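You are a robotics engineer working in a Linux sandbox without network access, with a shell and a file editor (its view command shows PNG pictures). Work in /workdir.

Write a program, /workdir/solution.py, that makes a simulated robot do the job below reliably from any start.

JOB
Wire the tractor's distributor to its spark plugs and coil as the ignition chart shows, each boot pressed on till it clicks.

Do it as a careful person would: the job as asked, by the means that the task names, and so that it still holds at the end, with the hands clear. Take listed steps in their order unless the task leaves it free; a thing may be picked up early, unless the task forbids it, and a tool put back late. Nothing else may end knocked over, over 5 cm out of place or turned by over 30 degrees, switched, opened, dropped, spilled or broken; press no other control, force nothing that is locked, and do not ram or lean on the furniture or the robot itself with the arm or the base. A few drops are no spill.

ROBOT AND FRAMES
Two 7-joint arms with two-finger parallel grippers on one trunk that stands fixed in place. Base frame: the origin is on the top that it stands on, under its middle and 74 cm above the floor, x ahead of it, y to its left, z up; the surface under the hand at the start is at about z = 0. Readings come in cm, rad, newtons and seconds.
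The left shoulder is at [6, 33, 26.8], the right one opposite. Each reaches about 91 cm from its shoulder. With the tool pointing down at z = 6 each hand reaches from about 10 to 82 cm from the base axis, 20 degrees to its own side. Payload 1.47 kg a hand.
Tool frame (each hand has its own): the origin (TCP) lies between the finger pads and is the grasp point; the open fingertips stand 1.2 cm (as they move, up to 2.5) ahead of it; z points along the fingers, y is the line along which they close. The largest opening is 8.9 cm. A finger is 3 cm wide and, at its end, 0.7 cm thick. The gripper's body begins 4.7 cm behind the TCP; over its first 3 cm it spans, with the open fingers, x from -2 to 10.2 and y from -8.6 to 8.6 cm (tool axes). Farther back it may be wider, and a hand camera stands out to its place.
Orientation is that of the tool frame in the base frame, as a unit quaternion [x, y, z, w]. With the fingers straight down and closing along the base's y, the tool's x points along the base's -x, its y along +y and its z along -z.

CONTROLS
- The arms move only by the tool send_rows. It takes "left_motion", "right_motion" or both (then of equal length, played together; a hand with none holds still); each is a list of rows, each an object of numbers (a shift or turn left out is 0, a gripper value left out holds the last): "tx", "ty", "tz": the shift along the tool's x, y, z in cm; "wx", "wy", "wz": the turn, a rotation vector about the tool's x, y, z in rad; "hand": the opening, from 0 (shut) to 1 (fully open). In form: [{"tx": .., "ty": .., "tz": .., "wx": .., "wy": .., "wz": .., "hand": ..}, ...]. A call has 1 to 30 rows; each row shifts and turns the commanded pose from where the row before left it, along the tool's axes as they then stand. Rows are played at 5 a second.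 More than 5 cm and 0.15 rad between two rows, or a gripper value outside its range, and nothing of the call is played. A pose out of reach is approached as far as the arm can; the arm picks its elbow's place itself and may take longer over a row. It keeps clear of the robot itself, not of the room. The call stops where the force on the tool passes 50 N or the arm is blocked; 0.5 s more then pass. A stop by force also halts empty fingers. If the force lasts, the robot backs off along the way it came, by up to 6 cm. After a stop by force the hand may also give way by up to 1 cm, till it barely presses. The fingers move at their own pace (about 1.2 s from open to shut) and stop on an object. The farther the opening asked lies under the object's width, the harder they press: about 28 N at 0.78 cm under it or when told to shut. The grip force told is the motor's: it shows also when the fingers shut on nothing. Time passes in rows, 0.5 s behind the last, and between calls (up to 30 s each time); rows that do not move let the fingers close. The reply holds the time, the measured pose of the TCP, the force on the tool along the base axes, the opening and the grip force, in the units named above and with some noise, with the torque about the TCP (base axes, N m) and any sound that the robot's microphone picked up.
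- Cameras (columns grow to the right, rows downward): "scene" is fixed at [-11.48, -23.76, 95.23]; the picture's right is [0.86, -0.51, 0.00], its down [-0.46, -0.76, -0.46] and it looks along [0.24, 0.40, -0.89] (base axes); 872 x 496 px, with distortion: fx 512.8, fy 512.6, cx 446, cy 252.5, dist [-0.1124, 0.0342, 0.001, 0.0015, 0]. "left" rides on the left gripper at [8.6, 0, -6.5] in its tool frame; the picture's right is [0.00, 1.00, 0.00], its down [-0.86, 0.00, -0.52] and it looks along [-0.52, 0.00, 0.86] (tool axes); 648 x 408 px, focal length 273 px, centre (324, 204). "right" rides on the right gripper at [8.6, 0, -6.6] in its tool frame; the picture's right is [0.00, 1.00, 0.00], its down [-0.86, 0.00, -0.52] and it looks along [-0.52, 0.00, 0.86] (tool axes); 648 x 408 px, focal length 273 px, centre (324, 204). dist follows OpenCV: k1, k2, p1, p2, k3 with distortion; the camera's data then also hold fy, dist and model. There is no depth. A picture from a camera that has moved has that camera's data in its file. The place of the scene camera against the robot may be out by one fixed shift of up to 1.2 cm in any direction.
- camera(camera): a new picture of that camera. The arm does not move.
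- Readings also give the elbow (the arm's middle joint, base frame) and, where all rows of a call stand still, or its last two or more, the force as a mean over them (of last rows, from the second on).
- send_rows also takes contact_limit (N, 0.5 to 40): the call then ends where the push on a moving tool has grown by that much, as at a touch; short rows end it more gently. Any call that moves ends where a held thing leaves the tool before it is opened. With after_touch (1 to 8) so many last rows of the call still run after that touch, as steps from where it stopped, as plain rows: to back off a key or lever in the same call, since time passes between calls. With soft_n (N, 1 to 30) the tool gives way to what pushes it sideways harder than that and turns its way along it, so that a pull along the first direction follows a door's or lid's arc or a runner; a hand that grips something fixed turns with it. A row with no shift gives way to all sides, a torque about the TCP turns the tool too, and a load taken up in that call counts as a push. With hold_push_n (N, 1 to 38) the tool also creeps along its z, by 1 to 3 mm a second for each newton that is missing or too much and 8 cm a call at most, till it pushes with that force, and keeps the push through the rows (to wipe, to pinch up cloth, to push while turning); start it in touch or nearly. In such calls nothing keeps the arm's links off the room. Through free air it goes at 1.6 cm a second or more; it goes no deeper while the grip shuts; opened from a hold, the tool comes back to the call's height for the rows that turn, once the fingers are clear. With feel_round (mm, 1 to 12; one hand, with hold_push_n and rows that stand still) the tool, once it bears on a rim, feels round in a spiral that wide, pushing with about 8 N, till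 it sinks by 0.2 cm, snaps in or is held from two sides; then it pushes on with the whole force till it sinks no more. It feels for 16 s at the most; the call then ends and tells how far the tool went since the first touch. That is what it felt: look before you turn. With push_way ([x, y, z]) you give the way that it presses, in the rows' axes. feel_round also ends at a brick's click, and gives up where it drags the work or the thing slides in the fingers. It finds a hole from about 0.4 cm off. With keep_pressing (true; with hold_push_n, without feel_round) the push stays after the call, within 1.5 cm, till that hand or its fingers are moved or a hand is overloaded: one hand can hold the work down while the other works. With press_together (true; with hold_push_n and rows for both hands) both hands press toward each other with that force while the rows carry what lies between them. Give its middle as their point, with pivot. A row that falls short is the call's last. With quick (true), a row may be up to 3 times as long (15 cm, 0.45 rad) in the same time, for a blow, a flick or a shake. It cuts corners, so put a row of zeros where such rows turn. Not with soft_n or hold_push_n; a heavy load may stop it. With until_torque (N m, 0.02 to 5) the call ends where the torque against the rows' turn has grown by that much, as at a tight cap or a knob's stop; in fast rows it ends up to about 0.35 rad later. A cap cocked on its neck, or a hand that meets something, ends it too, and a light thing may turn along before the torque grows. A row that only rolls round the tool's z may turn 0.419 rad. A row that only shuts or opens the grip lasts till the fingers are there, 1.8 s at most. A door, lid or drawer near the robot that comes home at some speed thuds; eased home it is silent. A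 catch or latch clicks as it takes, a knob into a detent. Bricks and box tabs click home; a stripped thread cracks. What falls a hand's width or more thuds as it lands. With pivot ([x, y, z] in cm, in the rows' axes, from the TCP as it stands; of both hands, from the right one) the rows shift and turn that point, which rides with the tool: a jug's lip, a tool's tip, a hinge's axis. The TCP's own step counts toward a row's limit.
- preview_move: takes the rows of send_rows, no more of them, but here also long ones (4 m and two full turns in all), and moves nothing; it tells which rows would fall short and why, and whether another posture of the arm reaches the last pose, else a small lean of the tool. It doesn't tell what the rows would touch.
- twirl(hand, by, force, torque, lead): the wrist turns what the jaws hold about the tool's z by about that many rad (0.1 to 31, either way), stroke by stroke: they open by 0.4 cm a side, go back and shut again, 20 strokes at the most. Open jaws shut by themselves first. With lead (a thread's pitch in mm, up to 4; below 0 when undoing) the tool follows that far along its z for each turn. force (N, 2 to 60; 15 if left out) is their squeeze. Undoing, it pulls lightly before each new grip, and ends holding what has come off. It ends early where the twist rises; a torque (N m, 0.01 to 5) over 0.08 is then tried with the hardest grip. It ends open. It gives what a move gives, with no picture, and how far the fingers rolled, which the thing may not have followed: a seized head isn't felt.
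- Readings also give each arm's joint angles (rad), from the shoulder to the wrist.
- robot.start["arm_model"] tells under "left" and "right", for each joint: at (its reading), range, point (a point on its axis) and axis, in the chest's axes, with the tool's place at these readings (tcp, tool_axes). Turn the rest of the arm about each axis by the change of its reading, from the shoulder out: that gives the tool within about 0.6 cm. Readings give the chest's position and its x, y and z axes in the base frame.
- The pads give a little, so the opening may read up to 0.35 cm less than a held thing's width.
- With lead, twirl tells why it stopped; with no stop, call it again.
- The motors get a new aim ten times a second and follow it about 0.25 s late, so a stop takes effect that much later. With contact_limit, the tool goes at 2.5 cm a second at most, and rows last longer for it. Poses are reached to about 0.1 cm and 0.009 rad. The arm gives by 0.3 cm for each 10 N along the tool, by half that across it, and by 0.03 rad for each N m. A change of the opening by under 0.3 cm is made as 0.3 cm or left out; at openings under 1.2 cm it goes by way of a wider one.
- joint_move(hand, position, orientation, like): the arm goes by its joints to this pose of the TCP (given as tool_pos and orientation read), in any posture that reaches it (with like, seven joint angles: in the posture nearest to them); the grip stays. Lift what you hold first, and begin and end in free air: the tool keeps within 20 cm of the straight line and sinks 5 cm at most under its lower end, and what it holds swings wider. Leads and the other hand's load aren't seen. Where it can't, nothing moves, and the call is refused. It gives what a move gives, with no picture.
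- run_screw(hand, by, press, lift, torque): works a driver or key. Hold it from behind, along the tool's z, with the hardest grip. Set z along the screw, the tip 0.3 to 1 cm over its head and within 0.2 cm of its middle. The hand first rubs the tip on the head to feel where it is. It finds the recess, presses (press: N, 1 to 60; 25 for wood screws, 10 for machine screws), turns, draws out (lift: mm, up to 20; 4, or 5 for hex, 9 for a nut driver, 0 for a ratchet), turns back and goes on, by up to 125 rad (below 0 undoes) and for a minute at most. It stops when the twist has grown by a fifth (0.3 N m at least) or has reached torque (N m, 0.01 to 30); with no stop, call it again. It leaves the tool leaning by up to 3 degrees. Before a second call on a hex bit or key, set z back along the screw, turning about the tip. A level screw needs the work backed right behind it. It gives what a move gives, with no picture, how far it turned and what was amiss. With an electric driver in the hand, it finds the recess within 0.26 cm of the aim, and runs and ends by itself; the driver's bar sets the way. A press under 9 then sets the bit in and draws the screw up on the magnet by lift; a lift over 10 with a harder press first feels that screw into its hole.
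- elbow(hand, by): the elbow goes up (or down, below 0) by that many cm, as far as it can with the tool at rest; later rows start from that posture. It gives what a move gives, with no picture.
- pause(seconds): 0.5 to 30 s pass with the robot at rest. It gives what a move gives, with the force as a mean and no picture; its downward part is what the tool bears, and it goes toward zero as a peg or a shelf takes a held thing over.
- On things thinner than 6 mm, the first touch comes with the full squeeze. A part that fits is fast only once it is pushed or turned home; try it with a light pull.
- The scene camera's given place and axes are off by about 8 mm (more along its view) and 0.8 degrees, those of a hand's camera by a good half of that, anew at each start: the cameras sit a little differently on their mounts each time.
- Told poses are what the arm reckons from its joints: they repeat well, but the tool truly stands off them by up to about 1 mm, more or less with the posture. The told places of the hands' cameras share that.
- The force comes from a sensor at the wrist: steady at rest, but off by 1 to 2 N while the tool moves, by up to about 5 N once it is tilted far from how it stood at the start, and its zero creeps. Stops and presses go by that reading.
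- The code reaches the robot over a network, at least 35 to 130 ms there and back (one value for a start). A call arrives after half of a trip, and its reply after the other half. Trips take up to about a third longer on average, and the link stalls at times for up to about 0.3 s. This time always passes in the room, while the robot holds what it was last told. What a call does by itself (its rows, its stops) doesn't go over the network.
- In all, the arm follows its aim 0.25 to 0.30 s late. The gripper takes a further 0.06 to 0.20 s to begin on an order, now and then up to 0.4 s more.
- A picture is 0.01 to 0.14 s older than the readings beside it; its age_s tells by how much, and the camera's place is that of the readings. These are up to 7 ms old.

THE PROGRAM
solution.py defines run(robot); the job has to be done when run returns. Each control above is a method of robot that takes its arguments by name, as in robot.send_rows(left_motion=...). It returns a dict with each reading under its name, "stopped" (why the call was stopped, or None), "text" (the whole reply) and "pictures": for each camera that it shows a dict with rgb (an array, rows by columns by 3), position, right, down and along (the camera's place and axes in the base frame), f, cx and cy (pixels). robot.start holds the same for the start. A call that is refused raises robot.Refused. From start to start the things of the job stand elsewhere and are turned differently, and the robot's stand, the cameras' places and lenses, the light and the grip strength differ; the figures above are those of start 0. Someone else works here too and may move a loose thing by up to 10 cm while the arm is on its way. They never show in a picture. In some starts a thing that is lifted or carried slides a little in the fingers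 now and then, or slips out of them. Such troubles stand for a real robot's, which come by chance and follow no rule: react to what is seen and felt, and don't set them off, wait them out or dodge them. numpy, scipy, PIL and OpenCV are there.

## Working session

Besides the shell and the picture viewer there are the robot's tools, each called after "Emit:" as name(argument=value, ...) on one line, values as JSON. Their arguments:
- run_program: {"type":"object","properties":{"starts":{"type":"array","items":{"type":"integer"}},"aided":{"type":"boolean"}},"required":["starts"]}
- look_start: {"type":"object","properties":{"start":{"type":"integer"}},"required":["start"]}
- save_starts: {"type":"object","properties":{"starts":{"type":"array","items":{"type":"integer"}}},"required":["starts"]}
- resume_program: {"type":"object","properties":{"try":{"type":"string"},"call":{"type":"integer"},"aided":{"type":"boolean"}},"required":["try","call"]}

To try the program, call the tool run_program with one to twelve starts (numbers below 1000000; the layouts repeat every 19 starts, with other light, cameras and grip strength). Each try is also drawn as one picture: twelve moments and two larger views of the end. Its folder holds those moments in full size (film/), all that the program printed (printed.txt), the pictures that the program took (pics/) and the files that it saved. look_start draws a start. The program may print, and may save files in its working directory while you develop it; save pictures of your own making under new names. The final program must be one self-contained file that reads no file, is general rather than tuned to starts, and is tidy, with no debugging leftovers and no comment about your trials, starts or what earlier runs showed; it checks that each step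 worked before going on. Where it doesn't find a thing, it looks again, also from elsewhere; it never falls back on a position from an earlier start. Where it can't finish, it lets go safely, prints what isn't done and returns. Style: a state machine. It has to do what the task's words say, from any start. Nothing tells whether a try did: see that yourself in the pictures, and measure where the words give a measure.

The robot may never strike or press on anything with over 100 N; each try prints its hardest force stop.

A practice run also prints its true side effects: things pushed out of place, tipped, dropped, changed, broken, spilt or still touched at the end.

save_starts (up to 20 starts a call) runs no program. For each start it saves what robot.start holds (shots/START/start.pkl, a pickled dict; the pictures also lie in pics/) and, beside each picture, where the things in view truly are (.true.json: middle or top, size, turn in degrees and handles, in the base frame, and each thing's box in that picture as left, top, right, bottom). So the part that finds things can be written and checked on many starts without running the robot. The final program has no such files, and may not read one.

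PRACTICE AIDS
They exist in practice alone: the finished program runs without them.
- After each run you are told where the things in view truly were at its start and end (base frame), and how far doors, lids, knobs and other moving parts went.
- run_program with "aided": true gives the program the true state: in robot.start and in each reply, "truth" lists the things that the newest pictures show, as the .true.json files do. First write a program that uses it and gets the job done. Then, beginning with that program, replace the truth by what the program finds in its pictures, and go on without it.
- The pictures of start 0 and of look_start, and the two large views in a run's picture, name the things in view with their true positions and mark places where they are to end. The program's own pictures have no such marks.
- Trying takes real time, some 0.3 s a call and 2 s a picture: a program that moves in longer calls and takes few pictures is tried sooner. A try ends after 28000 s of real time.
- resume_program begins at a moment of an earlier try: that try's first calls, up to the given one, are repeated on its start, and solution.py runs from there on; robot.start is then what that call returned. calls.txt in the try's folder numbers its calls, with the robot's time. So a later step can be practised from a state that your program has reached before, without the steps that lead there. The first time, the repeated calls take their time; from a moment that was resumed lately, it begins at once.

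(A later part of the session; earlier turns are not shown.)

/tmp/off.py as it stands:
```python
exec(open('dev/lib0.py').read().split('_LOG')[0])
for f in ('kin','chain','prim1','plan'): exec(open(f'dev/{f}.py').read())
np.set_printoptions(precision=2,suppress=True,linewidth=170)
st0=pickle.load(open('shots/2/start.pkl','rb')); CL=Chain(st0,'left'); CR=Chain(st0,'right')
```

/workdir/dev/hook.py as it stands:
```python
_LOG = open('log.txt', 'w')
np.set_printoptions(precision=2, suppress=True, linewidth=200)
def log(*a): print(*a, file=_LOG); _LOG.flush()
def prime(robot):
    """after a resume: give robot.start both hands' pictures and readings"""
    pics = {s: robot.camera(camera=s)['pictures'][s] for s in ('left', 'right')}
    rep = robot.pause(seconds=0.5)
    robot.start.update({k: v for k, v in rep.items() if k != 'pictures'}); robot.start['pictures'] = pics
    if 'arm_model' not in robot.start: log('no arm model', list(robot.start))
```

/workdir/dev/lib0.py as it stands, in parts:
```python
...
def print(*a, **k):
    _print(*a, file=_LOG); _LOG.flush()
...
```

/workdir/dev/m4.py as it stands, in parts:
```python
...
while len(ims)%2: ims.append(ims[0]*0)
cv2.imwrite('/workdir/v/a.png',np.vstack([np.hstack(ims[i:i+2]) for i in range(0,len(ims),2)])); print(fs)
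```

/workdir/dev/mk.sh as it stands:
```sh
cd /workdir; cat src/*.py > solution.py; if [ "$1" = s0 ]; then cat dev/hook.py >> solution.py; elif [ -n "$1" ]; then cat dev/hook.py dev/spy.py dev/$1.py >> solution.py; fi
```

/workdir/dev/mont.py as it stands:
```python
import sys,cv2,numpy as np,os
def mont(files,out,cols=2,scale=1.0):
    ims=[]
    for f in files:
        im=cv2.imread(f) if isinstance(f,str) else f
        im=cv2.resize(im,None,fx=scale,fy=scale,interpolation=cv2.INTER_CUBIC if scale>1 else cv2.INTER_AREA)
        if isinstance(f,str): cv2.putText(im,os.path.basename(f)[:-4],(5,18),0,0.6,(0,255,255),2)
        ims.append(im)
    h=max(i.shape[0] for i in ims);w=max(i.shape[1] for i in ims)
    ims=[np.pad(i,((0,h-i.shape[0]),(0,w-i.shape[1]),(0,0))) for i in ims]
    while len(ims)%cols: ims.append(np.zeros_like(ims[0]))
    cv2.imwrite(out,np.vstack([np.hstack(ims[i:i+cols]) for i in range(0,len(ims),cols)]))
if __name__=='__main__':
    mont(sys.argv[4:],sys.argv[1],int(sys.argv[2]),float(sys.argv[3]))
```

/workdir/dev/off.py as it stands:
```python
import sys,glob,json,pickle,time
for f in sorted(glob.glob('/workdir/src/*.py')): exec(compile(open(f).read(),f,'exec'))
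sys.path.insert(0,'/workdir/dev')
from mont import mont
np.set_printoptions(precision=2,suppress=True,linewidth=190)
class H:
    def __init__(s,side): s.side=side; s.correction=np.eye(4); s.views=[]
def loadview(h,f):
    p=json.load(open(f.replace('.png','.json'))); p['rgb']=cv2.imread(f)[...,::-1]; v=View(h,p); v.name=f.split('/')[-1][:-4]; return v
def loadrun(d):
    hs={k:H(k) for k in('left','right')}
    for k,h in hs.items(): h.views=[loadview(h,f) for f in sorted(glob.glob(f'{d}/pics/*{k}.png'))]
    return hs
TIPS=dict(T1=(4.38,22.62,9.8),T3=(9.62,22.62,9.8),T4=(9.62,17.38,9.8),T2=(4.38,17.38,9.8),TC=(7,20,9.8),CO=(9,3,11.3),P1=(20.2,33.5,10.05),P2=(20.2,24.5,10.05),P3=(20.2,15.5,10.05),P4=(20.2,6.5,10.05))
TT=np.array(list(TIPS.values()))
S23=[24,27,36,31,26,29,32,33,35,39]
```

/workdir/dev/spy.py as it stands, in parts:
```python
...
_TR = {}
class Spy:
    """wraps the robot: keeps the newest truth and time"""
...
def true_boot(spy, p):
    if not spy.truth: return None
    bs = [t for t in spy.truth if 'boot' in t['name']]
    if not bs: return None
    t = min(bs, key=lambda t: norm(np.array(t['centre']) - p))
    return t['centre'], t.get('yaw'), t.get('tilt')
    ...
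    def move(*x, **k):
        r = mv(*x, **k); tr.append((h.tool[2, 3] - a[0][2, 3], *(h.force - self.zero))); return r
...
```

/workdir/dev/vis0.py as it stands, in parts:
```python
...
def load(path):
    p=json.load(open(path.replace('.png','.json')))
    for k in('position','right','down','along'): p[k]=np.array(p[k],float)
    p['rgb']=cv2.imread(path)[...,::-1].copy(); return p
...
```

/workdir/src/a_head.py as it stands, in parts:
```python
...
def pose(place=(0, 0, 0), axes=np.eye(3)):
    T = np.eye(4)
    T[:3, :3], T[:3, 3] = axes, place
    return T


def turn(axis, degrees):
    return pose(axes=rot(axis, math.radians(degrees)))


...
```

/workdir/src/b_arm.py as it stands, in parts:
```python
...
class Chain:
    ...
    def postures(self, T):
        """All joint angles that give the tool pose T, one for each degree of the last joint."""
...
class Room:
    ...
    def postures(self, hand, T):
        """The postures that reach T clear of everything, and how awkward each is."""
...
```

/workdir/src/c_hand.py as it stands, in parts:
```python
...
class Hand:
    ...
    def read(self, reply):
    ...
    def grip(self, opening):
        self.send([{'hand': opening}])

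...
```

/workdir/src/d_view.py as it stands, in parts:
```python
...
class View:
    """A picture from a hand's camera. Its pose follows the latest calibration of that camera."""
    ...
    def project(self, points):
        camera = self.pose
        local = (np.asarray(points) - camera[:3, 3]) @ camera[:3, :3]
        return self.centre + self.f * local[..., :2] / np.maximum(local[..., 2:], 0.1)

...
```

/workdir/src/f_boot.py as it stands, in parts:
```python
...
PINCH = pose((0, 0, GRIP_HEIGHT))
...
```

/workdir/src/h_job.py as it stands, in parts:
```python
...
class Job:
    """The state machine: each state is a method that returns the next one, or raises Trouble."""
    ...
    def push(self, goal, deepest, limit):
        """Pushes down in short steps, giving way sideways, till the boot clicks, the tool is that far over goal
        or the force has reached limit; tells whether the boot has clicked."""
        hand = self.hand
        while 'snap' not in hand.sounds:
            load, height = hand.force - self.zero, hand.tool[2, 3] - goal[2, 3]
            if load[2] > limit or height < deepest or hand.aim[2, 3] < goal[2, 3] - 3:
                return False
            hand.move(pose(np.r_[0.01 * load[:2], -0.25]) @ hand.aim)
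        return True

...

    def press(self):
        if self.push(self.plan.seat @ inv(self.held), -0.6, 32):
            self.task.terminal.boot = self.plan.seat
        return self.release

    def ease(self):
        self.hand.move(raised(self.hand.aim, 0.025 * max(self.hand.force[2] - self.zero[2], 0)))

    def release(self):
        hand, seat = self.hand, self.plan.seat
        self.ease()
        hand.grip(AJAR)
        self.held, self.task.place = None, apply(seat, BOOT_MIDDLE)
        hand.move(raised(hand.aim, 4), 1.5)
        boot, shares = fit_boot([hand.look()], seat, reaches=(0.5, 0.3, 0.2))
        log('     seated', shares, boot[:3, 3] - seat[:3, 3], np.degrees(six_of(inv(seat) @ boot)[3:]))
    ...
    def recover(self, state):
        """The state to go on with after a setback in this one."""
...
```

Emit:
run_program(starts=[63,64,65,66,67,68,69,70], aided=true)

```text
start 63: the program ran to its end; ended at 483 s after 397 calls; force stops 0; side effects: none; picture: runs/032_start63/film.png
truly, at the start (base frame, cm): orange ignition lead middle [17.5, 59.0, 1.5]; orange lead boot middle [2.0, 59.0, 2.7], turned 0.0 degrees; orange lead boot middle [33.0, 59.0, 2.7], turned 180.0 degrees; orange ignition lead middle [17.5, 53.0, 1.5]; orange lead boot middle [2.0, 53.0, 2.7], turned 0.0 degrees; orange lead boot middle [33.0, 53.0, 2.7], turned 180.0 degrees; orange ignition lead middle [17.5, 47.0, 1.5]; orange lead boot middle [2.0, 47.0, 2.7], turned 0.0 degrees; orange lead boot middle [33.0, 47.0, 2.7], turned 180.0 degrees; orange ignition lead middle [17.5, -10.0, 1.5]; orange lead boot middle [2.0, -10.0, 2.7], turned 0.0 degrees; orange lead boot middle [33.0, -10.0, 2.7], turned -180.0 degrees; blue ignition lead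 middle [17.5, -16.0, 1.5]; blue lead boot middle [2.0, -16.0, 2.7], turned 0.0 degrees; blue lead boot middle [33.0, -16.0, 2.7], turned -180.0 degrees; ignition chart middle [49.8, 20.4, 13.3], turned -97.0 degrees
truly, at the end (base frame, cm): orange ignition lead middle [22.7, 49.7, 1.4]; orange lead boot middle [14.8, 36.0, 2.0], turned 68.0 degrees; orange ignition lead middle [16.9, 26.4, 9.3]; orange lead boot middle [20.4, 24.9, 9.9], turned 66.0 degrees; orange lead boot middle [6.3, 17.7, 8.8], turned 19.0 degrees; orange ignition lead middle [27.8, 29.0, 5.0]; orange lead boot middle [20.4, 16.0, 9.9], turned 68.0 degrees; orange lead boot middle [35.9, 41.2, 2.1], turned -132.0 degrees; orange ignition lead middle [31.5, -4.5, 5.2]; orange lead boot middle [20.5, 6.1, 10.0], turned -51.0 degrees; orange lead boot middle [43.8, -13.7, 2.1], turned 146.0 degrees; blue ignition lead middle [24.2, -1.6, 6.7]; blue lead boot middle [9.4, 2.7, 11.1], turned -37.0 degrees; blue lead boot middle [37.2, 1.3, 2.3], turned -152.0 degrees

start 64: the program ran to its end; ended at 364 s after 282 calls; force stops 0; side effects: none; picture: runs/032_start64/film.png
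truly, at the start (base frame, cm): orange ignition lead middle [17.5, 59.0, 1.5]; orange lead boot middle [2.0, 59.0, 2.7], turned 0.0 degrees; orange lead boot middle [33.0, 59.0, 2.7], turned 180.0 degrees; orange ignition lead middle [17.5, 53.0, 1.5]; orange lead boot middle [2.0, 53.0, 2.7], turned 0.0 degrees; orange lead boot middle [33.0, 53.0, 2.7], turned 180.0 degrees; orange ignition lead middle [17.5, 47.0, 1.5]; orange lead boot middle [2.0, 47.0, 2.7], turned 0.0 degrees; orange lead boot middle [33.0, 47.0, 2.7], turned 180.0 degrees; orange ignition lead middle [17.5, -10.0, 1.5]; orange lead boot middle [33.0, -10.0, 2.7], turned -180.0 degrees; blue ignition lead middle [17.5, -16.0, 1.5]; blue lead boot middle [33.0, -16.0, 2.7], turned -180.0 degrees; ignition chart middle [50.9, 32.2, 13.3], turned -88.0 degrees
truly, at the end (base frame, cm): orange ignition lead middle [19.1, 52.0, 1.7]; orange lead boot middle [4.9, 45.8, 1.9], turned 21.0 degrees; orange lead boot middle [33.2, 58.8, 2.7], turned -153.0 degrees; orange ignition lead middle [17.5, 51.6, 1.5]; orange lead boot middle [1.9, 49.6, 2.7], turned 9.0 degrees; orange lead boot middle [33.0, 52.9, 2.7], turned -176.0 degrees; orange ignition lead middle [28.4, 28.6, 5.0]; orange lead boot middle [20.4, 16.0, 9.9], turned 67.0 degrees; orange lead boot middle [37.8, 39.5, 2.1], turned -142.0 degrees; orange ignition lead middle [18.0, -9.0, 1.3]; orange lead boot middle [33.1, -10.1, 2.7], turned -178.0 degrees; blue ignition lead middle [18.5, -12.0, 1.8]; blue lead boot middle [33.0, -15.9, 2.7], turned 168.0 degrees

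start 65: the program ran to its end; ended at 476 s after 384 calls; force stops 0; side effects: ht lead b is still touched; ht lead is still touched; picture: runs/032_start65/film.png
truly, at the start (base frame, cm): orange ignition lead middle [17.5, 59.0, 1.5]; orange lead boot middle [2.0, 59.0, 2.7], turned 0.0 degrees; orange lead boot middle [33.0, 59.0, 2.7], turned 180.0 degrees; orange ignition lead middle [17.5, 53.0, 1.5]; orange lead boot middle [2.0, 53.0, 2.7], turned 0.0 degrees; orange lead boot middle [33.0, 53.0, 2.7], turned 180.0 degrees; orange ignition lead middle [17.5, 47.0, 1.5]; orange lead boot middle [2.0, 47.0, 2.7], turned 0.0 degrees; orange lead boot middle [33.0, 47.0, 2.7], turned 180.0 degrees; orange ignition lead middle [17.5, -10.0, 1.5]; orange lead boot middle [2.0, -10.0, 2.7], turned 0.0 degrees; orange lead boot middle [33.0, -10.0, 2.7], turned -180.0 degrees; blue ignition lead middle [17.5, -16.0, 1.5]; blue lead boot middle [2.0, -16.0, 2.7], turned 0.0 degrees; blue lead boot middle [33.0, -16.0, 2.7], turned -180.0 degrees; ignition chart middle [49.2, 10.0, 13.3], turned -97.0 degrees
truly, at the end (base frame, cm): orange ignition lead middle [20.1, 38.1, 6.3]; orange lead boot middle [20.4, 34.0, 9.9], turned 63.0 degrees; orange lead boot middle [12.4, 28.1, 2.0], turned 73.0 degrees; orange ignition lead middle [18.8, 54.4, 1.5]; orange lead boot middle [3.4, 53.0, 2.7], turned 8.0 degrees; orange lead boot middle [33.1, 53.1, 2.7], turned 165.0 degrees; orange ignition lead middle [23.7, 30.8, 7.9]; orange lead boot middle [20.4, 16.0, 9.9], turned 69.0 degrees; orange lead boot middle [27.1, 43.9, 2.3], turned -111.0 degrees; orange ignition lead middle [29.6, -5.1, 4.9]; orange lead boot middle [20.5,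 6.1, 9.9], turned -53.0 degrees; orange lead boot middle [39.6, -15.9, 2.1], turned 141.0 degrees; blue ignition lead middle [19.9, -10.7, 1.4]; blue lead boot middle [6.6, -3.3, 1.9], turned -29.0 degrees; blue lead boot middle [33.1, -15.9, 2.7], turned 170.0 degrees

start 66: the program ran to its end; ended at 369 s after 286 calls; force stops 0; side effects: none; picture: runs/032_start66/film.png
truly, at the start (base frame, cm): orange ignition lead middle [17.5, 59.0, 1.5]; orange lead boot middle [2.0, 59.0, 2.7], turned 0.0 degrees; orange lead boot middle [33.0, 59.0, 2.7], turned 180.0 degrees; orange ignition lead middle [17.5, 53.0, 1.5]; orange lead boot middle [2.0, 53.0, 2.7], turned 0.0 degrees; orange lead boot middle [33.0, 53.0, 2.7], turned 180.0 degrees; orange ignition lead middle [17.5, 47.0, 1.5]; orange lead boot middle [2.0, 47.0, 2.7], turned 0.0 degrees; orange lead boot middle [33.0, 47.0, 2.7], turned 180.0 degrees; orange ignition lead middle [17.5, -10.0, 1.5]; orange lead boot middle [2.0, -10.0, 2.7], turned 0.0 degrees; orange lead boot middle [33.0, -10.0, 2.7], turned -180.0 degrees; blue ignition lead middle [17.5, -16.0, 1.5]; blue lead boot middle [2.0, -16.0, 2.7], turned 0.0 degrees; blue lead boot middle [33.0, -16.0, 2.7], turned -180.0 degrees; ignition chart middle [52.2, 21.7, 13.3], turned -106.0 degrees
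truly, at the end (base frame, cm): orange ignition lead middle [17.5, 59.1, 1.5]; orange lead boot middle [2.0, 59.1, 2.7], turned -1.0 degrees; orange ignition lead middle [17.7, 55.3, 1.5]; orange lead boot middle [2.2, 57.2, 2.7], turned -7.0 degrees; orange lead boot middle [33.1, 53.1, 2.7], turned 172.0 degrees; orange ignition lead middle [28.3, 28.9, 5.0]; orange lead boot middle [20.4, 16.0, 10.0], turned 68.0 degrees; orange lead boot middle [37.2, 41.0, 2.1], turned -135.0 degrees; orange ignition lead middle [20.5, -3.3, 3.3]; orange lead boot middle [10.3, 7.8, 1.7], turned -60.0 degrees; orange lead boot middle [33.1, -10.2, 2.9], turned 172.0 degrees; blue ignition lead middle [22.3, -5.2, 5.9]; blue lead boot middle [9.4, 2.7, 11.1], turned -38.0 degrees; blue lead boot middle [35.8, -12.5, 2.2], turned 153.0 degrees

start 67: the program ran to its end; ended at 459 s after 330 calls; force stops 0; side effects: none; picture: runs/032_start67/film.png
truly, at the start (base frame, cm): orange ignition lead middle [17.5, 59.0, 1.5]; orange lead boot middle [2.0, 59.0, 2.7], turned 0.0 degrees; orange lead boot middle [33.0, 59.0, 2.7], turned 180.0 degrees; orange ignition lead middle [17.5, 53.0, 1.5]; orange lead boot middle [2.0, 53.0, 2.7], turned 0.0 degrees; orange lead boot middle [33.0, 53.0, 2.7], turned 180.0 degrees; orange ignition lead middle [17.5, 47.0, 1.5]; orange lead boot middle [2.0, 47.0, 2.7], turned 0.0 degrees; orange lead boot middle [33.0, 47.0, 2.7], turned 180.0 degrees; orange ignition lead middle [17.5, -10.0, 1.5]; orange lead boot middle [33.0, -10.0, 2.7], turned -180.0 degrees; blue ignition lead middle [17.5, -16.0, 1.5]; blue lead boot middle [33.0, -16.0, 2.7], turned -180.0 degrees; ignition chart middle [48.6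, 27.1, 13.3], turned -85.0 degrees
truly, at the end (base frame, cm): orange ignition lead middle [30.7, 43.6, 5.2]; orange lead boot middle [20.4, 33.9, 9.9], turned 63.0 degrees; orange lead boot middle [39.5, 43.1, 7.3], turned 136.0 degrees; orange ignition lead middle [20.1, 37.0, 7.2]; orange lead boot middle [20.4, 25.0, 9.9], turned 65.0 degrees; orange lead boot middle [11.2, 48.8, 2.1], turned -51.0 degrees; orange ignition lead middle [28.0, 28.9, 5.2]; orange lead boot middle [20.4, 16.0, 9.9], turned 67.0 degrees; orange lead boot middle [35.7, 42.0, 2.1], turned -121.0 degrees; orange ignition lead middle [16.8, -10.1, 1.4]; orange lead boot middle [32.9, -9.9, 2.7], turned 174.0 degrees; blue ignition lead middle [17.5, -16.0, 1.5]; blue lead boot middle [2.0, -16.0, 2.7], turned 0.0 degrees; blue lead boot middle [33.0, -16.0, 2.7], turned -179.0 degrees

start 68: the program ran to its end; ended at 405 s after 315 calls; force stops 0; side effects: ht lead a is still touched; picture: runs/032_start68/film.png
truly, at the start (base frame, cm): orange ignition lead middle [17.5, 59.0, 1.5]; orange lead boot middle [2.0, 59.0, 2.7], turned 0.0 degrees; orange lead boot middle [33.0, 59.0, 2.7], turned 180.0 degrees; orange ignition lead middle [17.5, 53.0, 1.5]; orange lead boot middle [2.0, 53.0, 2.7], turned 0.0 degrees; orange lead boot middle [33.0, 53.0, 2.7], turned 180.0 degrees; orange ignition lead middle [17.5, 47.0, 1.5]; orange lead boot middle [2.0, 47.0, 2.7], turned 0.0 degrees; orange lead boot middle [33.0, 47.0, 2.7], turned 180.0 degrees; orange ignition lead middle [17.5, -10.0, 1.5]; orange lead boot middle [33.0, -10.0, 2.7], turned -180.0 degrees; blue ignition lead middle [17.5, -16.0, 1.5]; blue lead boot middle [33.0, -16.0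, 2.7], turned -180.0 degrees; ignition chart middle [52.0, 21.7, 13.3], turned -81.0 degrees
truly, at the end (base frame, cm): orange ignition lead middle [19.3, 51.7, 1.4]; orange lead boot middle [5.6, 43.7, 1.9], turned 32.0 degrees; orange lead boot middle [33.0, 58.9, 2.7], turned -154.0 degrees; orange ignition lead middle [27.0, 38.5, 5.5]; orange lead boot middle [20.4, 25.0, 9.9], turned 65.0 degrees; orange lead boot middle [32.7, 53.1, 3.1], turned -112.0 degrees; orange ignition lead middle [27.6, 29.2, 5.1]; orange lead boot middle [20.4, 16.0, 10.0], turned 67.0 degrees; orange lead boot middle [33.9, 43.4, 2.1], turned -112.0 degrees; orange ignition lead middle [19.9, -8.6, 1.4]; orange lead boot middle [6.2, -1.8, 2.1], turned -32.0 degrees; orange lead boot middle [33.1, -10.1, 2.7], turned -169.0 degrees; blue ignition lead middle [20.9, -7.1, 2.6]; blue lead boot middle [11.6, 1.0, 10.0], turned -39.0 degrees; blue lead boot middle [33.2, -15.5, 2.7], turned 146.0 degrees

start 69: the program ran to its end; ended at 462 s after 355 calls; force stops 0; side effects: none; picture: runs/032_start69/film.png
truly, at the start (base frame, cm): orange ignition lead middle [17.5, 59.0, 1.5]; orange lead boot middle [2.0, 59.0, 2.7], turned 0.0 degrees; orange lead boot middle [33.0, 59.0, 2.7], turned 180.0 degrees; orange ignition lead middle [17.5, 53.0, 1.5]; orange lead boot middle [2.0, 53.0, 2.7], turned 0.0 degrees; orange ignition lead middle [17.5, 47.0, 1.5]; orange lead boot middle [2.0, 47.0, 2.7], turned 0.0 degrees; orange lead boot middle [33.0, 47.0, 2.7], turned 180.0 degrees; orange ignition lead middle [17.5, -10.0, 1.5]; orange lead boot middle [2.0, -10.0, 2.7], turned 0.0 degrees; orange lead boot middle [33.0, -10.0, 2.7],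 turned -180.0 degrees; blue ignition lead middle [17.5, -16.0, 1.5]; blue lead boot middle [2.0, -16.0, 2.7], turned 0.0 degrees; blue lead boot middle [33.0, -16.0, 2.7], turned -180.0 degrees; ignition chart middle [42.3, 20.2, 13.3], turned -93.0 degrees
truly, at the end (base frame, cm): orange ignition lead middle [29.0, 46.4, 4.9]; orange lead boot middle [20.4, 33.9, 9.9], turned 62.0 degrees; orange lead boot middle [38.6, 58.1, 2.1], turned -133.0 degrees; orange ignition lead middle [29.8, 36.9, 5.3]; orange lead boot middle [20.4, 24.9, 9.9], turned 59.0 degrees; orange lead boot middle [39.6, 49.1, 2.2], turned -128.0 degrees; orange ignition lead middle [28.5, 32.6, 4.6]; orange lead boot middle [21.8, 19.9, 8.0], turned 59.0 degrees; orange lead boot middle [33.2, 46.8, 2.9], turned -109.0 degrees; orange ignition lead middle [31.3, -4.5, 5.0]; orange lead boot middle [20.5, 6.1, 9.9], turned -51.0 degrees; orange lead boot middle [42.9, -14.4, 2.1], turned 143.0 degrees; blue ignition lead middle [18.7, -11.6, 1.4]; blue lead boot middle [4.3, -5.1, 1.9], turned -28.0 degrees; blue lead boot middle [33.0, -16.0, 2.7], turned 169.0 degrees

start 70: the program ran to its end; ended at 342 s after 272 calls; force stops 0; side effects: ht lead a is still touched; picture: runs/032_start70/film.png
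truly, at the start (base frame, cm): orange ignition lead middle [17.5, 59.0, 1.5]; orange lead boot middle [2.0, 59.0, 2.7], turned 0.0 degrees; orange lead boot middle [33.0, 59.0, 2.7], turned 180.0 degrees; orange ignition lead middle [17.5, 53.0, 1.5]; orange lead boot middle [2.0, 53.0, 2.7], turned 0.0 degrees; orange lead boot middle [33.0, 53.0, 2.7], turned 180.0 degrees; orange ignition lead middle [17.5, 47.0, 1.5]; orange lead boot middle [2.0, 47.0, 2.7], turned 0.0 degrees; orange lead boot middle [33.0, 47.0, 2.7], turned 180.0 degrees; orange ignition lead middle [17.5, -10.0, 1.5]; orange lead boot middle [2.0, -10.0, 2.7], turned 0.0 degrees; orange lead boot middle [33.0, -10.0, 2.7], turned -180.0 degrees; blue ignition lead middle [17.5, -16.0, 1.5]; blue lead boot middle [2.0, -16.0, 2.7], turned 0.0 degrees; blue lead boot middle [33.0, -16.0, 2.7], turned -180.0 degrees; ignition chart middle [47.5, 19.7, 13.3], turned -89.0 degrees
truly, at the end (base frame, cm): orange ignition lead middle [28.0, 46.8, 5.1]; orange lead boot middle [20.4, 33.9, 9.9], turned 62.0 degrees; orange lead boot middle [36.2, 59.9, 2.1], turned -124.0 degrees; orange ignition lead middle [29.2, 38.3, 6.8]; orange lead boot middle [20.4, 25.0, 9.9], turned 65.0 degrees; orange lead boot middle [38.8, 49.5, 2.3], turned -134.0 degrees; orange ignition lead middle [22.5, 42.6, 3.8]; orange lead boot middle [15.0, 30.3, 2.4], turned 79.0 degrees; orange lead boot middle [33.2, 47.2, 2.8], turned 172.0 degrees; orange ignition lead middle [17.6, -12.3, 1.5]; orange lead boot middle [2.1, -13.9, 2.7], turned 4.0 degrees; orange lead boot middle [33.0, -10.1, 2.7], turned -171.0 degrees; blue ignition lead middle [17.5, -16.0, 1.5]; blue lead boot middle [2.0, -16.0, 2.7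], turned 0.0 degrees; blue lead boot middle [33.0, -16.0, 2.7], turned -180.0 degrees
```

```bash
cd /workdir; grep -h "DROP\|TROUBLE" runs/032*/log.txt | sort -k2,3 -k5,5 | cut -c1-150; cat > /tmp/t22.py <<'E'
exec(open('/workdir/dev/off.py').read())
def loaddrops(pat='/workdir/runs/032*/drops.pkl'):
    out=[]
    for f in sorted(glob.glob(pat)):
        for s in pickle.load(open(f,'rb')):
            h=H(s['side']); h.correction=s['correction']; h.mount=s['mount']; vs=[]
            for v in s['views']:
                T=v['told']; vs.append(View(h,dict(rgb=v['rgb'],f=v['f'],cx=v['centre'][0],cy=v['centre'][1],position=T[:3,3],right=T[:3,0],down=T[:3,1],along=T[:3,2])))
            s['views']=vs; s['run']=f.split('/')[-2][-2:]; out.append(s)
    return out
E
cat > /tmp/t23.py <<'E'
exec(open('/tmp/t22.py').read())
D=loaddrops(); tiles=[]
for i,s in enumerate(D):
    if not s['truth']: continue
    c=np.array(s['truth']['centre']); v=s['views'][-1] if len(s['views'])<5 else s['views'][3]
    u=v.project(c); r=int(7*v.f/norm(c-v.place))
    M=np.float32([[100/r,0,100-u[0]*100/r],[0,100/r,100-u[1]*100/r]])
    t=cv2.warpAffine(np.uint8(v.rgb[...,::-1]),M,(200,200)); cv2.putText(t,'%d %s t%d'%(i,s['name'][-7:],s['truth']['tilt']),(2,14),0,0.5,(255,255,0),1); tiles.append(t)
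while len(tiles)%7: tiles.append(tiles[0]*0)
cv2.imwrite('/workdir/v/a.png',np.vstack([np.hstack(tiles[i:i+7]) for i in range(0,len(tiles),7)]))
E
python3 /tmp/t23.py
```

```text
DROP plug 1 frac 0.57 at [21.05 47.18 15.19] -> ([5.6, 43.7, 1.9], 32.0, 3)
DROP plug 1 frac 0.57 at [21.1  47.1  15.11] -> ([4.9, 45.8, 1.9], 21.0, 4)
DROP plug 1 frac 0.71 at [21.66 40.94 14.93] -> ([14.8, 36.0, 2.0], 68.0, 5)
DROP plug 2 frac 0.14 at [11.53 52.83 14.95] -> ([2.2, 57.2, 2.7], -7.0, 0)
DROP plug 2 frac 0.14 at [11.73 52.67 15.04] -> ([3.4, 53.0, 2.7], 8.0, 0)
DROP plug 2 frac 0.29 at [18.82 50.69 15.02] -> ([1.9, 49.6, 2.7], 9.0, 0)
DROP plug 3 frac 0.50 at [29.08 38.98 15.3 ] -> ([15.1, 30.6, 2.4], 78.0, 58)
DROP plug 3 frac 1.00 at [20.22 15.5  15.14] -> ([21.8, 20.0, 8.0], 58.0, 33)
DROP plug 4 frac 0.17 at [  9.43 -11.59  15.28] -> ([2.1, -13.9, 2.7], 4.0, 0)
DROP plug 4 frac 0.17 at [ 7.35 -9.02 13.27] -> ([2.6, -6.0, 1.9], -16.0, 4)
DROP plug 4 frac 0.50 at [15.87 -3.85 14.97] -> ([6.2, -1.6, 2.3], -34.0, 1)
DROP plug 4 frac 0.50 at [19.07 -7.17 14.73] -> ([1.5, -12.0, 2.7], 9.0, 1)
DROP plug 4 frac 0.83 at [20.12  6.5  14.97] -> ([10.3, 7.8, 1.7], -60.0, 65)
DROP the centre tower frac 0.11 at [ 30.17 -11.46  14.59] -> ([35.8, -12.5, 2.2], 153.0, 22)
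DROP the centre tower frac 0.78 at [10.34 15.67 17.15] -> ([37.2, 1.3, 2.3], -152.0, 28)
DROP the coil frac 0.40 at [ 9.82 -8.39 16.26] -> ([4.3, -5.1, 1.9], -28.0, 4)
DROP the coil frac 0.40 at [ 9.86 -8.27 16.27] -> ([4.4, -6.8, 5.2], -21.0, 13)
DROP the coil frac 0.60 at [10.67 -3.2  16.48] -> ([6.6, -3.3, 1.9], -29.0, 4)
DROP the coil frac 0.80 at [ 9.1   2.8  16.27] -> ([11.6, 1.0, 10.0], -39.0, 49)
   TROUBLE the fingers met something beside the boot
   TROUBLE the fingers met something beside the boot
   TROUBLE the fingers met something beside the boot
   TROUBLE the left arm was stopped on its way
DROP tower 1 frac 0.10 at [33.33 52.36 15.62] -> ([38.6, 58.1, 2.1], -133.0, 20)
DROP tower 1 frac 0.60 at [21.15 29.15 15.76] -> ([39.5, 43.1, 7.3], 136.0, 31)
DROP tower 1 frac 0.80 at [12.19 22.9  17.2 ] -> ([12.4, 28.1, 2.0], 74.0, 56)
DROP tower 2 frac 0.11 at [33.16 45.71 16.31] -> ([38.8, 49.4, 2.3], -135.0, 32)
DROP tower 2 frac 0.22 at [32.03 39.28 17.27] -> ([32.7, 53.1, 3.1], -112.0, 28)
DROP tower 2 frac 0.22 at [32.05 39.19 17.2 ] -> ([39.6, 49.1, 2.2], -128.0, 20)
DROP tower 2 frac 0.44 at [26.73 28.96 17.03] -> ([11.2, 48.8, 2.1], -51.0, 57)
DROP tower 2 frac 1.00 at [ 4.36 17.47 14.86] -> ([6.3, 17.7, 8.8], 19.0, 63)
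DROP tower 3 frac 0.09 at [33.69 42.   14.05] -> ([37.2, 41.0, 2.1], -135.0, 26)
DROP tower 3 frac 0.18 at [33.33 37.55 17.17] -> ([35.9, 41.2, 2.1], -132.0, 25)
DROP tower 3 frac 0.44 at [28.76 27.91 17.06] -> ([35.7, 42.0, 2.1], -121.0, 15)
DROP tower 3 frac 0.45 at [28.78 27.69 17.23] -> ([33.9, 43.4, 2.1], -112.0, 28)
DROP tower 3 frac 0.55 at [25.82 25.56 17.03] -> ([37.8, 39.5, 2.1], -142.0, 29)
DROP tower 3 frac 0.64 at [22.82 23.9  17.17] -> ([27.2, 43.9, 2.3], -112.0, 42)
DROP tower 4 frac 0.12 at [30.07 -6.08 14.24] -> ([42.9, -14.4, 2.1], 143.0, 21)
DROP tower 4 frac 0.12 at [30.17 -6.   14.29] -> ([44.2, -13.5, 2.2], 145.0, 17)
DROP tower 4 frac 0.38 at [23.28  1.79 17.18] -> ([39.6, -15.9, 2.1], 141.0, 25)
```

View /workdir/v/a.png

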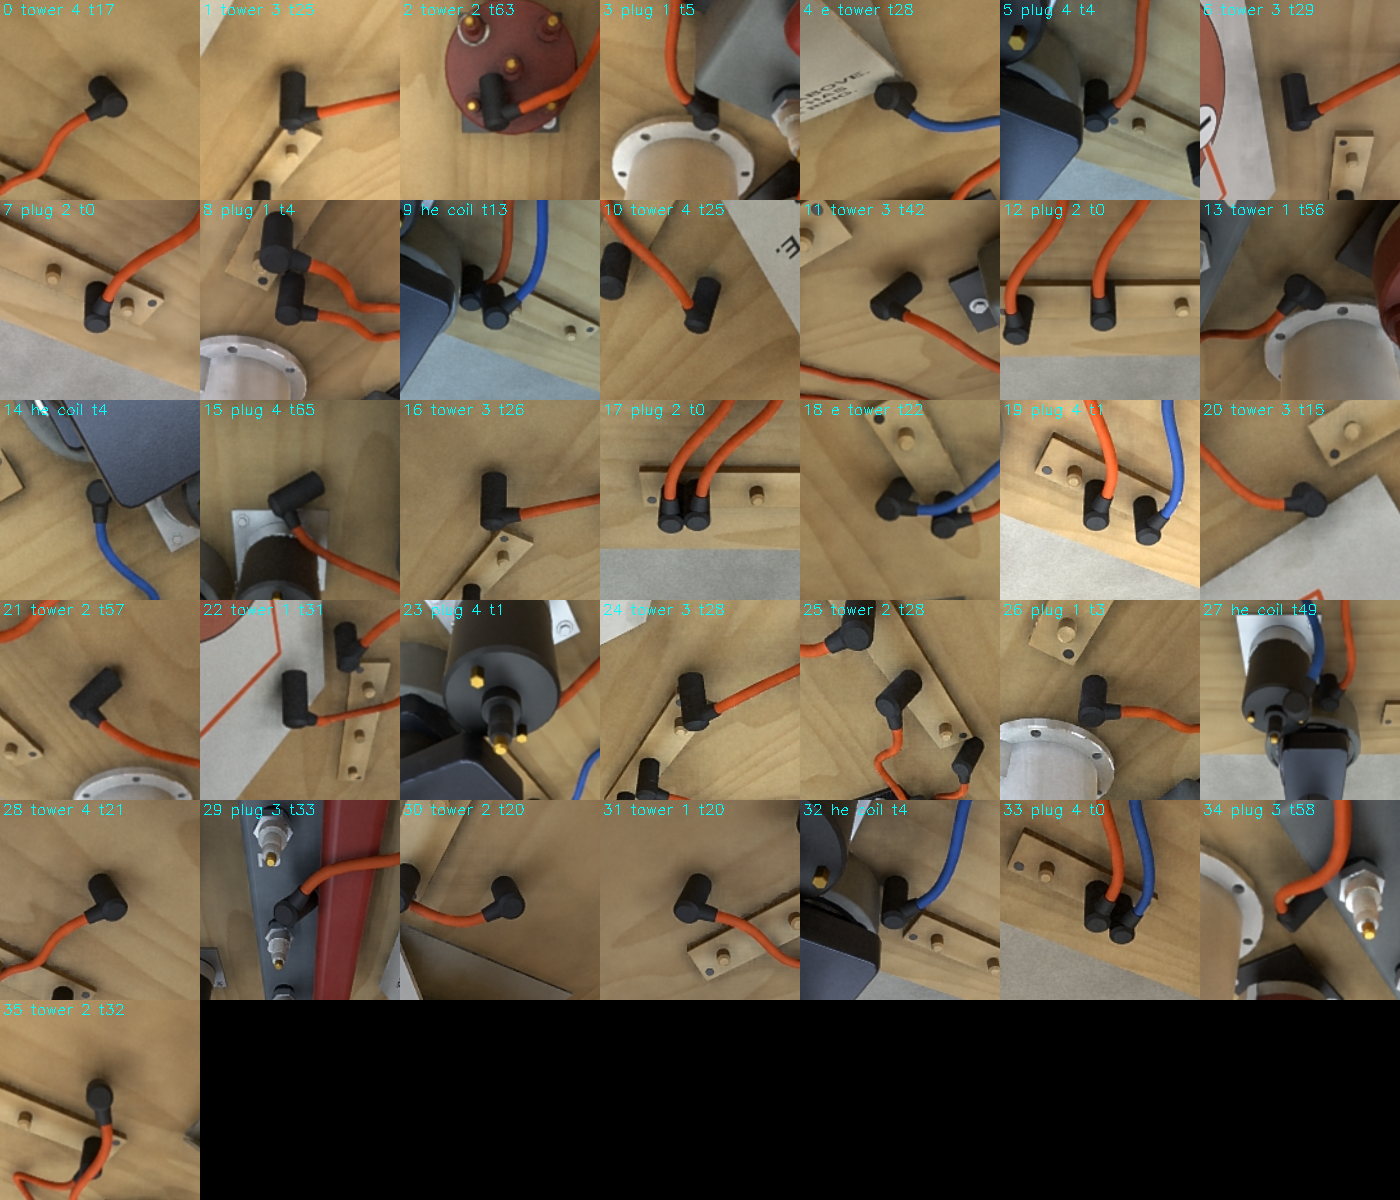

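```bash
cd /workdir && grep -l "was stopped" runs/032*/log.txt; grep -h -B7 -A3 "was stopped" runs/032*/log.txt | cut -c1-220; grep -n "held change" runs/032*/log.txt | awk -F'[][]' '{split($2,a," "); if (a[3]<-0.2 || a[1]<-0.15 || a[1]>0.15) print}' | cut -c1-170; sed -n 370,375p runs/031_start61/calls.txt
```

```text
runs/032_start70/log.txt
     plan left away tilt 25 lean 0 outlet 30 psi -131..-330 mid [24. 31. 19.]
#234 t=282 grasp tower 1
     find_boot 3 ('[33.39 58.81  1.12] yaw -131 lean [ 1. 12.]', array([33.11, 58.85,  3.06]), 'true', ([33.2, 58.9, 2.9], -130.0, 13))
     held: not made out
#245 t=299 carry tower 1
   #246 DEVIATED [-1.25  0.01  0.6   2.19  0.03  1.38  0.06] [-0.97  0.45  0.14  1.93  0.07  1.39 -0.02]
   #246 joint_move stopped (left hand): the held thing left the tool; the commanded pose is now the measured  heard None
   TROUBLE the left arm was stopped on its way
#247 t=301 choose tower 1
#247 t=301 locate the coil
     find_boot 2 ('[  1.46 -16.08   0.86] yaw 0 lean [-0.  0.]', array([  1.95, -16.07,   2.76]), 'true', ([2.0, -16.0, 2.7], 0.0, 0))
runs/032_start65/log.txt:40:     held change [-0.17  0.   -0.23] centre [ 1.96 46.98  5.56] true ([1.9, 47.0, 5.3], 1.0, 9)
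runs/032_start65/log.txt:42:     held change [-0.25  0.   -0.2 ] centre [20.28 15.49 14.76] true ([20.3, 15.7, 14.5], 69.0, 14)
runs/032_start65/log.txt:85:     held change [-0.18  0.   -0.1 ] centre [ 1.86 58.95  5.68] true ([1.9, 59.0, 5.4], 1.0, 13)
runs/032_start65/log.txt:87:     held change [-0.23  0.   -0.15] centre [20.33 33.51 14.95] true ([20.4, 33.7, 14.6], 62.0, 13)
runs/032_start67/log.txt:95:     held change [-0.25  0.   -1.24] centre [33.35 59.12  4.67] true ([33.7, 59.4, 4.8], -127.0, 9)
runs/032_start68/log.txt:40:     held change [-0.16  0.    0.09] centre [33.21 46.49  6.06] true ([33.2, 46.6, 5.8], -98.0, 6)
370 438.9 s send_rows
371 440.1 s send_rows
372 440.1 s camera
373 441.8 s joint_move
374 443.1 s send_rows
375 443.9 s send_rows
```

```bash
cd /workdir && cat > dev/heldpics.py <<'E'
"""crops of the in-hand pictures: args run:call"""
import sys,glob,cv2,numpy as np,re
def pic(run,call):
    d=glob.glob('/workdir/runs/%s*'%run)[0]
    cams=[int(l.split()[0]) for l in open(d+'/calls.txt') if 'camera' in l]
    fs=sorted(f for f in glob.glob(d+'/pics/*.png') if 'scene' not in f and not f.split('/')[-1].startswith('000'))
    assert len(cams)==len(fs),(len(cams),len(fs))
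    return fs[cams.index(max(c for c in cams if c<=call))]
if __name__=='__main__':
    ims=[]
    for a in sys.argv[1:]:
        r,c=a.split(':'); im=cv2.imread(pic(r,int(c)))
        im=cv2.resize(im[160:360,254:394],None,fx=2,fy=2,interpolation=cv2.INTER_CUBIC); im=(255*(im/255.)**0.6).astype(np.uint8)
        cv2.putText(im,a[4:],(2,14),0,0.5,(255,0,0),1); ims.append(im)
    while len(ims)%5: ims.append(ims[0]*0)
    cv2.imwrite('/workdir/v/a.png',np.vstack([np.hstack(ims[i:i+5]) for i in range(0,len(ims),5)]))
E
grep -A1 "held: not" runs/031*/log.txt | grep "#" | cut -c1-70; sed -n 93,97p runs/032_start67/log.txt | cut -c1-200
```

```text
runs/031_start51/log.txt-#345 t=423 engage tower 1
runs/031_start52/log.txt-#332 t=405 engage tower 1
runs/031_start53/log.txt-#291 t=375 engage plug 1
runs/031_start57/log.txt-#334 t=420 engage tower 1
runs/031_start59/log.txt-#339 t=418 engage tower 1
#275 t=372 grasp tower 1
     find_boot 3 ('[33.55 59.02  0.99] yaw -130 lean [-0. 13.]', array([33.22, 59.06,  2.93]), 'true', ([33.2, 58.9, 2.9], -130.0, 13))
     held change [-0.25  0.   -1.24] centre [33.35 59.12  4.67] true ([33.7, 59.4, 4.8], -127.0, 9)
#285 t=390 carry tower 1
DROP tower 1 frac 0.60 at [21.15 29.15 15.76] -> ([39.5, 43.1, 7.3], 136.0, 31)
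```

```bash
cd /workdir && python3 dev/heldpics.py 031_start51:345 031_start52:332 031_start53:291 031_start57:334 031_start59:339 032_start70:245 032_start67:285 031_start61:372 031_start51:71 031_start59:288
```

```text
(no output)
```

View /workdir/v/a.png

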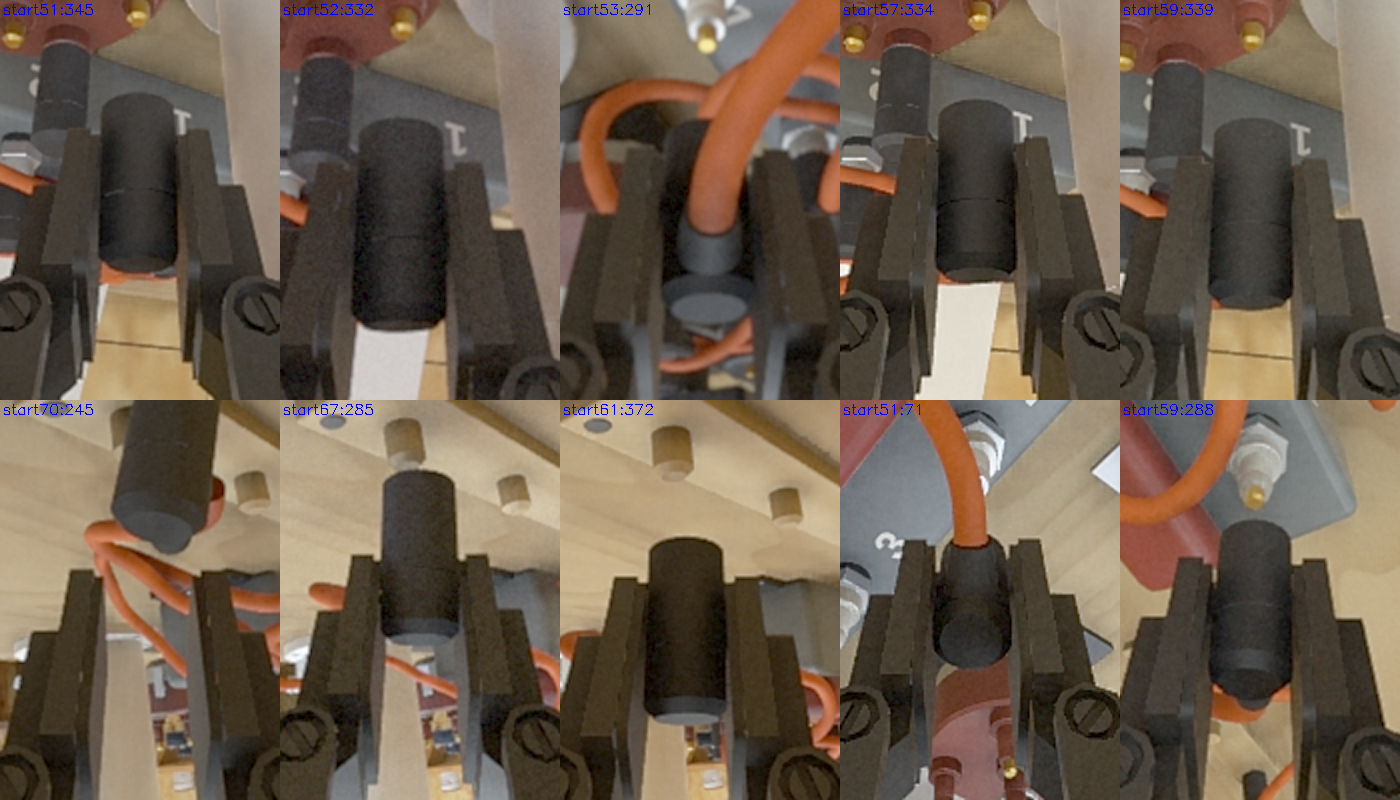

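```bash
cd /workdir && python3 - <<'E'
s=open('src/h_job.py').read()
a=s.index('    def press(self):'); b=s.index('    def ease(self):')
s=s[:a]+'''    def press(self):
        """Pushes the boot home. Halfway, the pads are brought right over the terminal, which rights a tipped boot."""
        hand, seat = self.hand, self.plan.seat
        goal = seat @ inv(self.held)
        if not self.push(goal, 0.3, 12):
            for _ in range(2):
                off = (seat @ self.plan.grip - hand.tool)[:3, 3] @ seat[:3, 0]
                if abs(off) > 0.15:
                    hand.move(pose(off * seat[:3, 0]) @ hand.aim, 0.2)
                log('     right %.2f' % off, (hand.force - self.zero) @ seat[:3, :3])
        if self.push(goal, -0.6, 41):
            self.task.terminal.boot = seat
        return self.release

'''+s[b:]
s=s.replace("np.r_[0.01 * load[:2], -0.25]","np.r_[0.018 * load[:2], -0.25]")
open('src/h_job.py','w').write(s)
E
cat > dev/s6.py <<'E'
SAMPLES = []
_hb2 = held_boot
def held_boot(view, gripped):
    SAMPLES.append(dict(rgb=np.uint8(view.rgb), f=view.f, centre=view.centre, told=view.told, side=view.hand.side, correction=view.hand.correction, mount=view.hand.mount,
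                        gripped=gripped, delta=_TR.get('delta'), slide=_TR.get('slide'), truth=true_boot(_TR['spy'], (view.told @ inv(view.hand.mount) @ gripped)[:3, 3]), colour=_TR['job'].task.colour))
    pickle.dump(SAMPLES, open('held.pkl', 'wb'))
    return _hb2(view, gripped)
_fb2 = find_boot
def find_boot(views, guesses, colour):
    r = _fb2(views, guesses, colour)
    if r is not None and len(guesses) == 1:
        job = _TR['job']; rng = _TR['rng']
        for _ in range(20):
            d = rng.choice([-12, 12, 12, -20, 20, 20]) if not job.task.setbacks else 0; sl = rng.choice([0, 0.3, 0.8]) if d else 0
            f = r @ pose((0, 0, sl)) @ PINCH @ turn('y', -d) @ inv(PINCH)
            q, c = job.room.postures(job.hand, f @ job.plan.lean @ job.plan.grip)
            if len(q) and c[np.abs(q - job.plan.approach[-1]).max(1) < 0.7].min(initial=99) < 3: break
        else: f, d, sl = r, 0, 0
        _TR['delta'], _TR['slide'] = d, sl
        log('     DELTA', d, 'slide', sl, 'mouth', (inv(f) @ r)[:3, 3])
        return f
    return r
def run(robot):
    spy = _TR['spy'] = Spy(robot)
    job = _TR['job'] = Job(spy)
    _TR['rng'] = np.random.default_rng(int(robot.start['pictures']['left']['rgb'].sum()) % 99991)
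    state = job.survey
    while state:
        log('#%d t=%.0f' % (spy.n, spy.t), state.__name__, job.task.terminal.name if job.task else '')
        try:
            state = state()
        except (Trouble, robot.Refused) as e:
            log('   TROUBLE', e); print(state.__name__, job.task.terminal.name if job.task else '', e)
            if job.task and job.task.setbacks >= 1: job.task.setbacks = 99; job.held = None; job.hand.grip(0.4); state = job.choose
            else: state = job.recover(state)
E
sh dev/mk.sh s6
```

```text
(no output)
```

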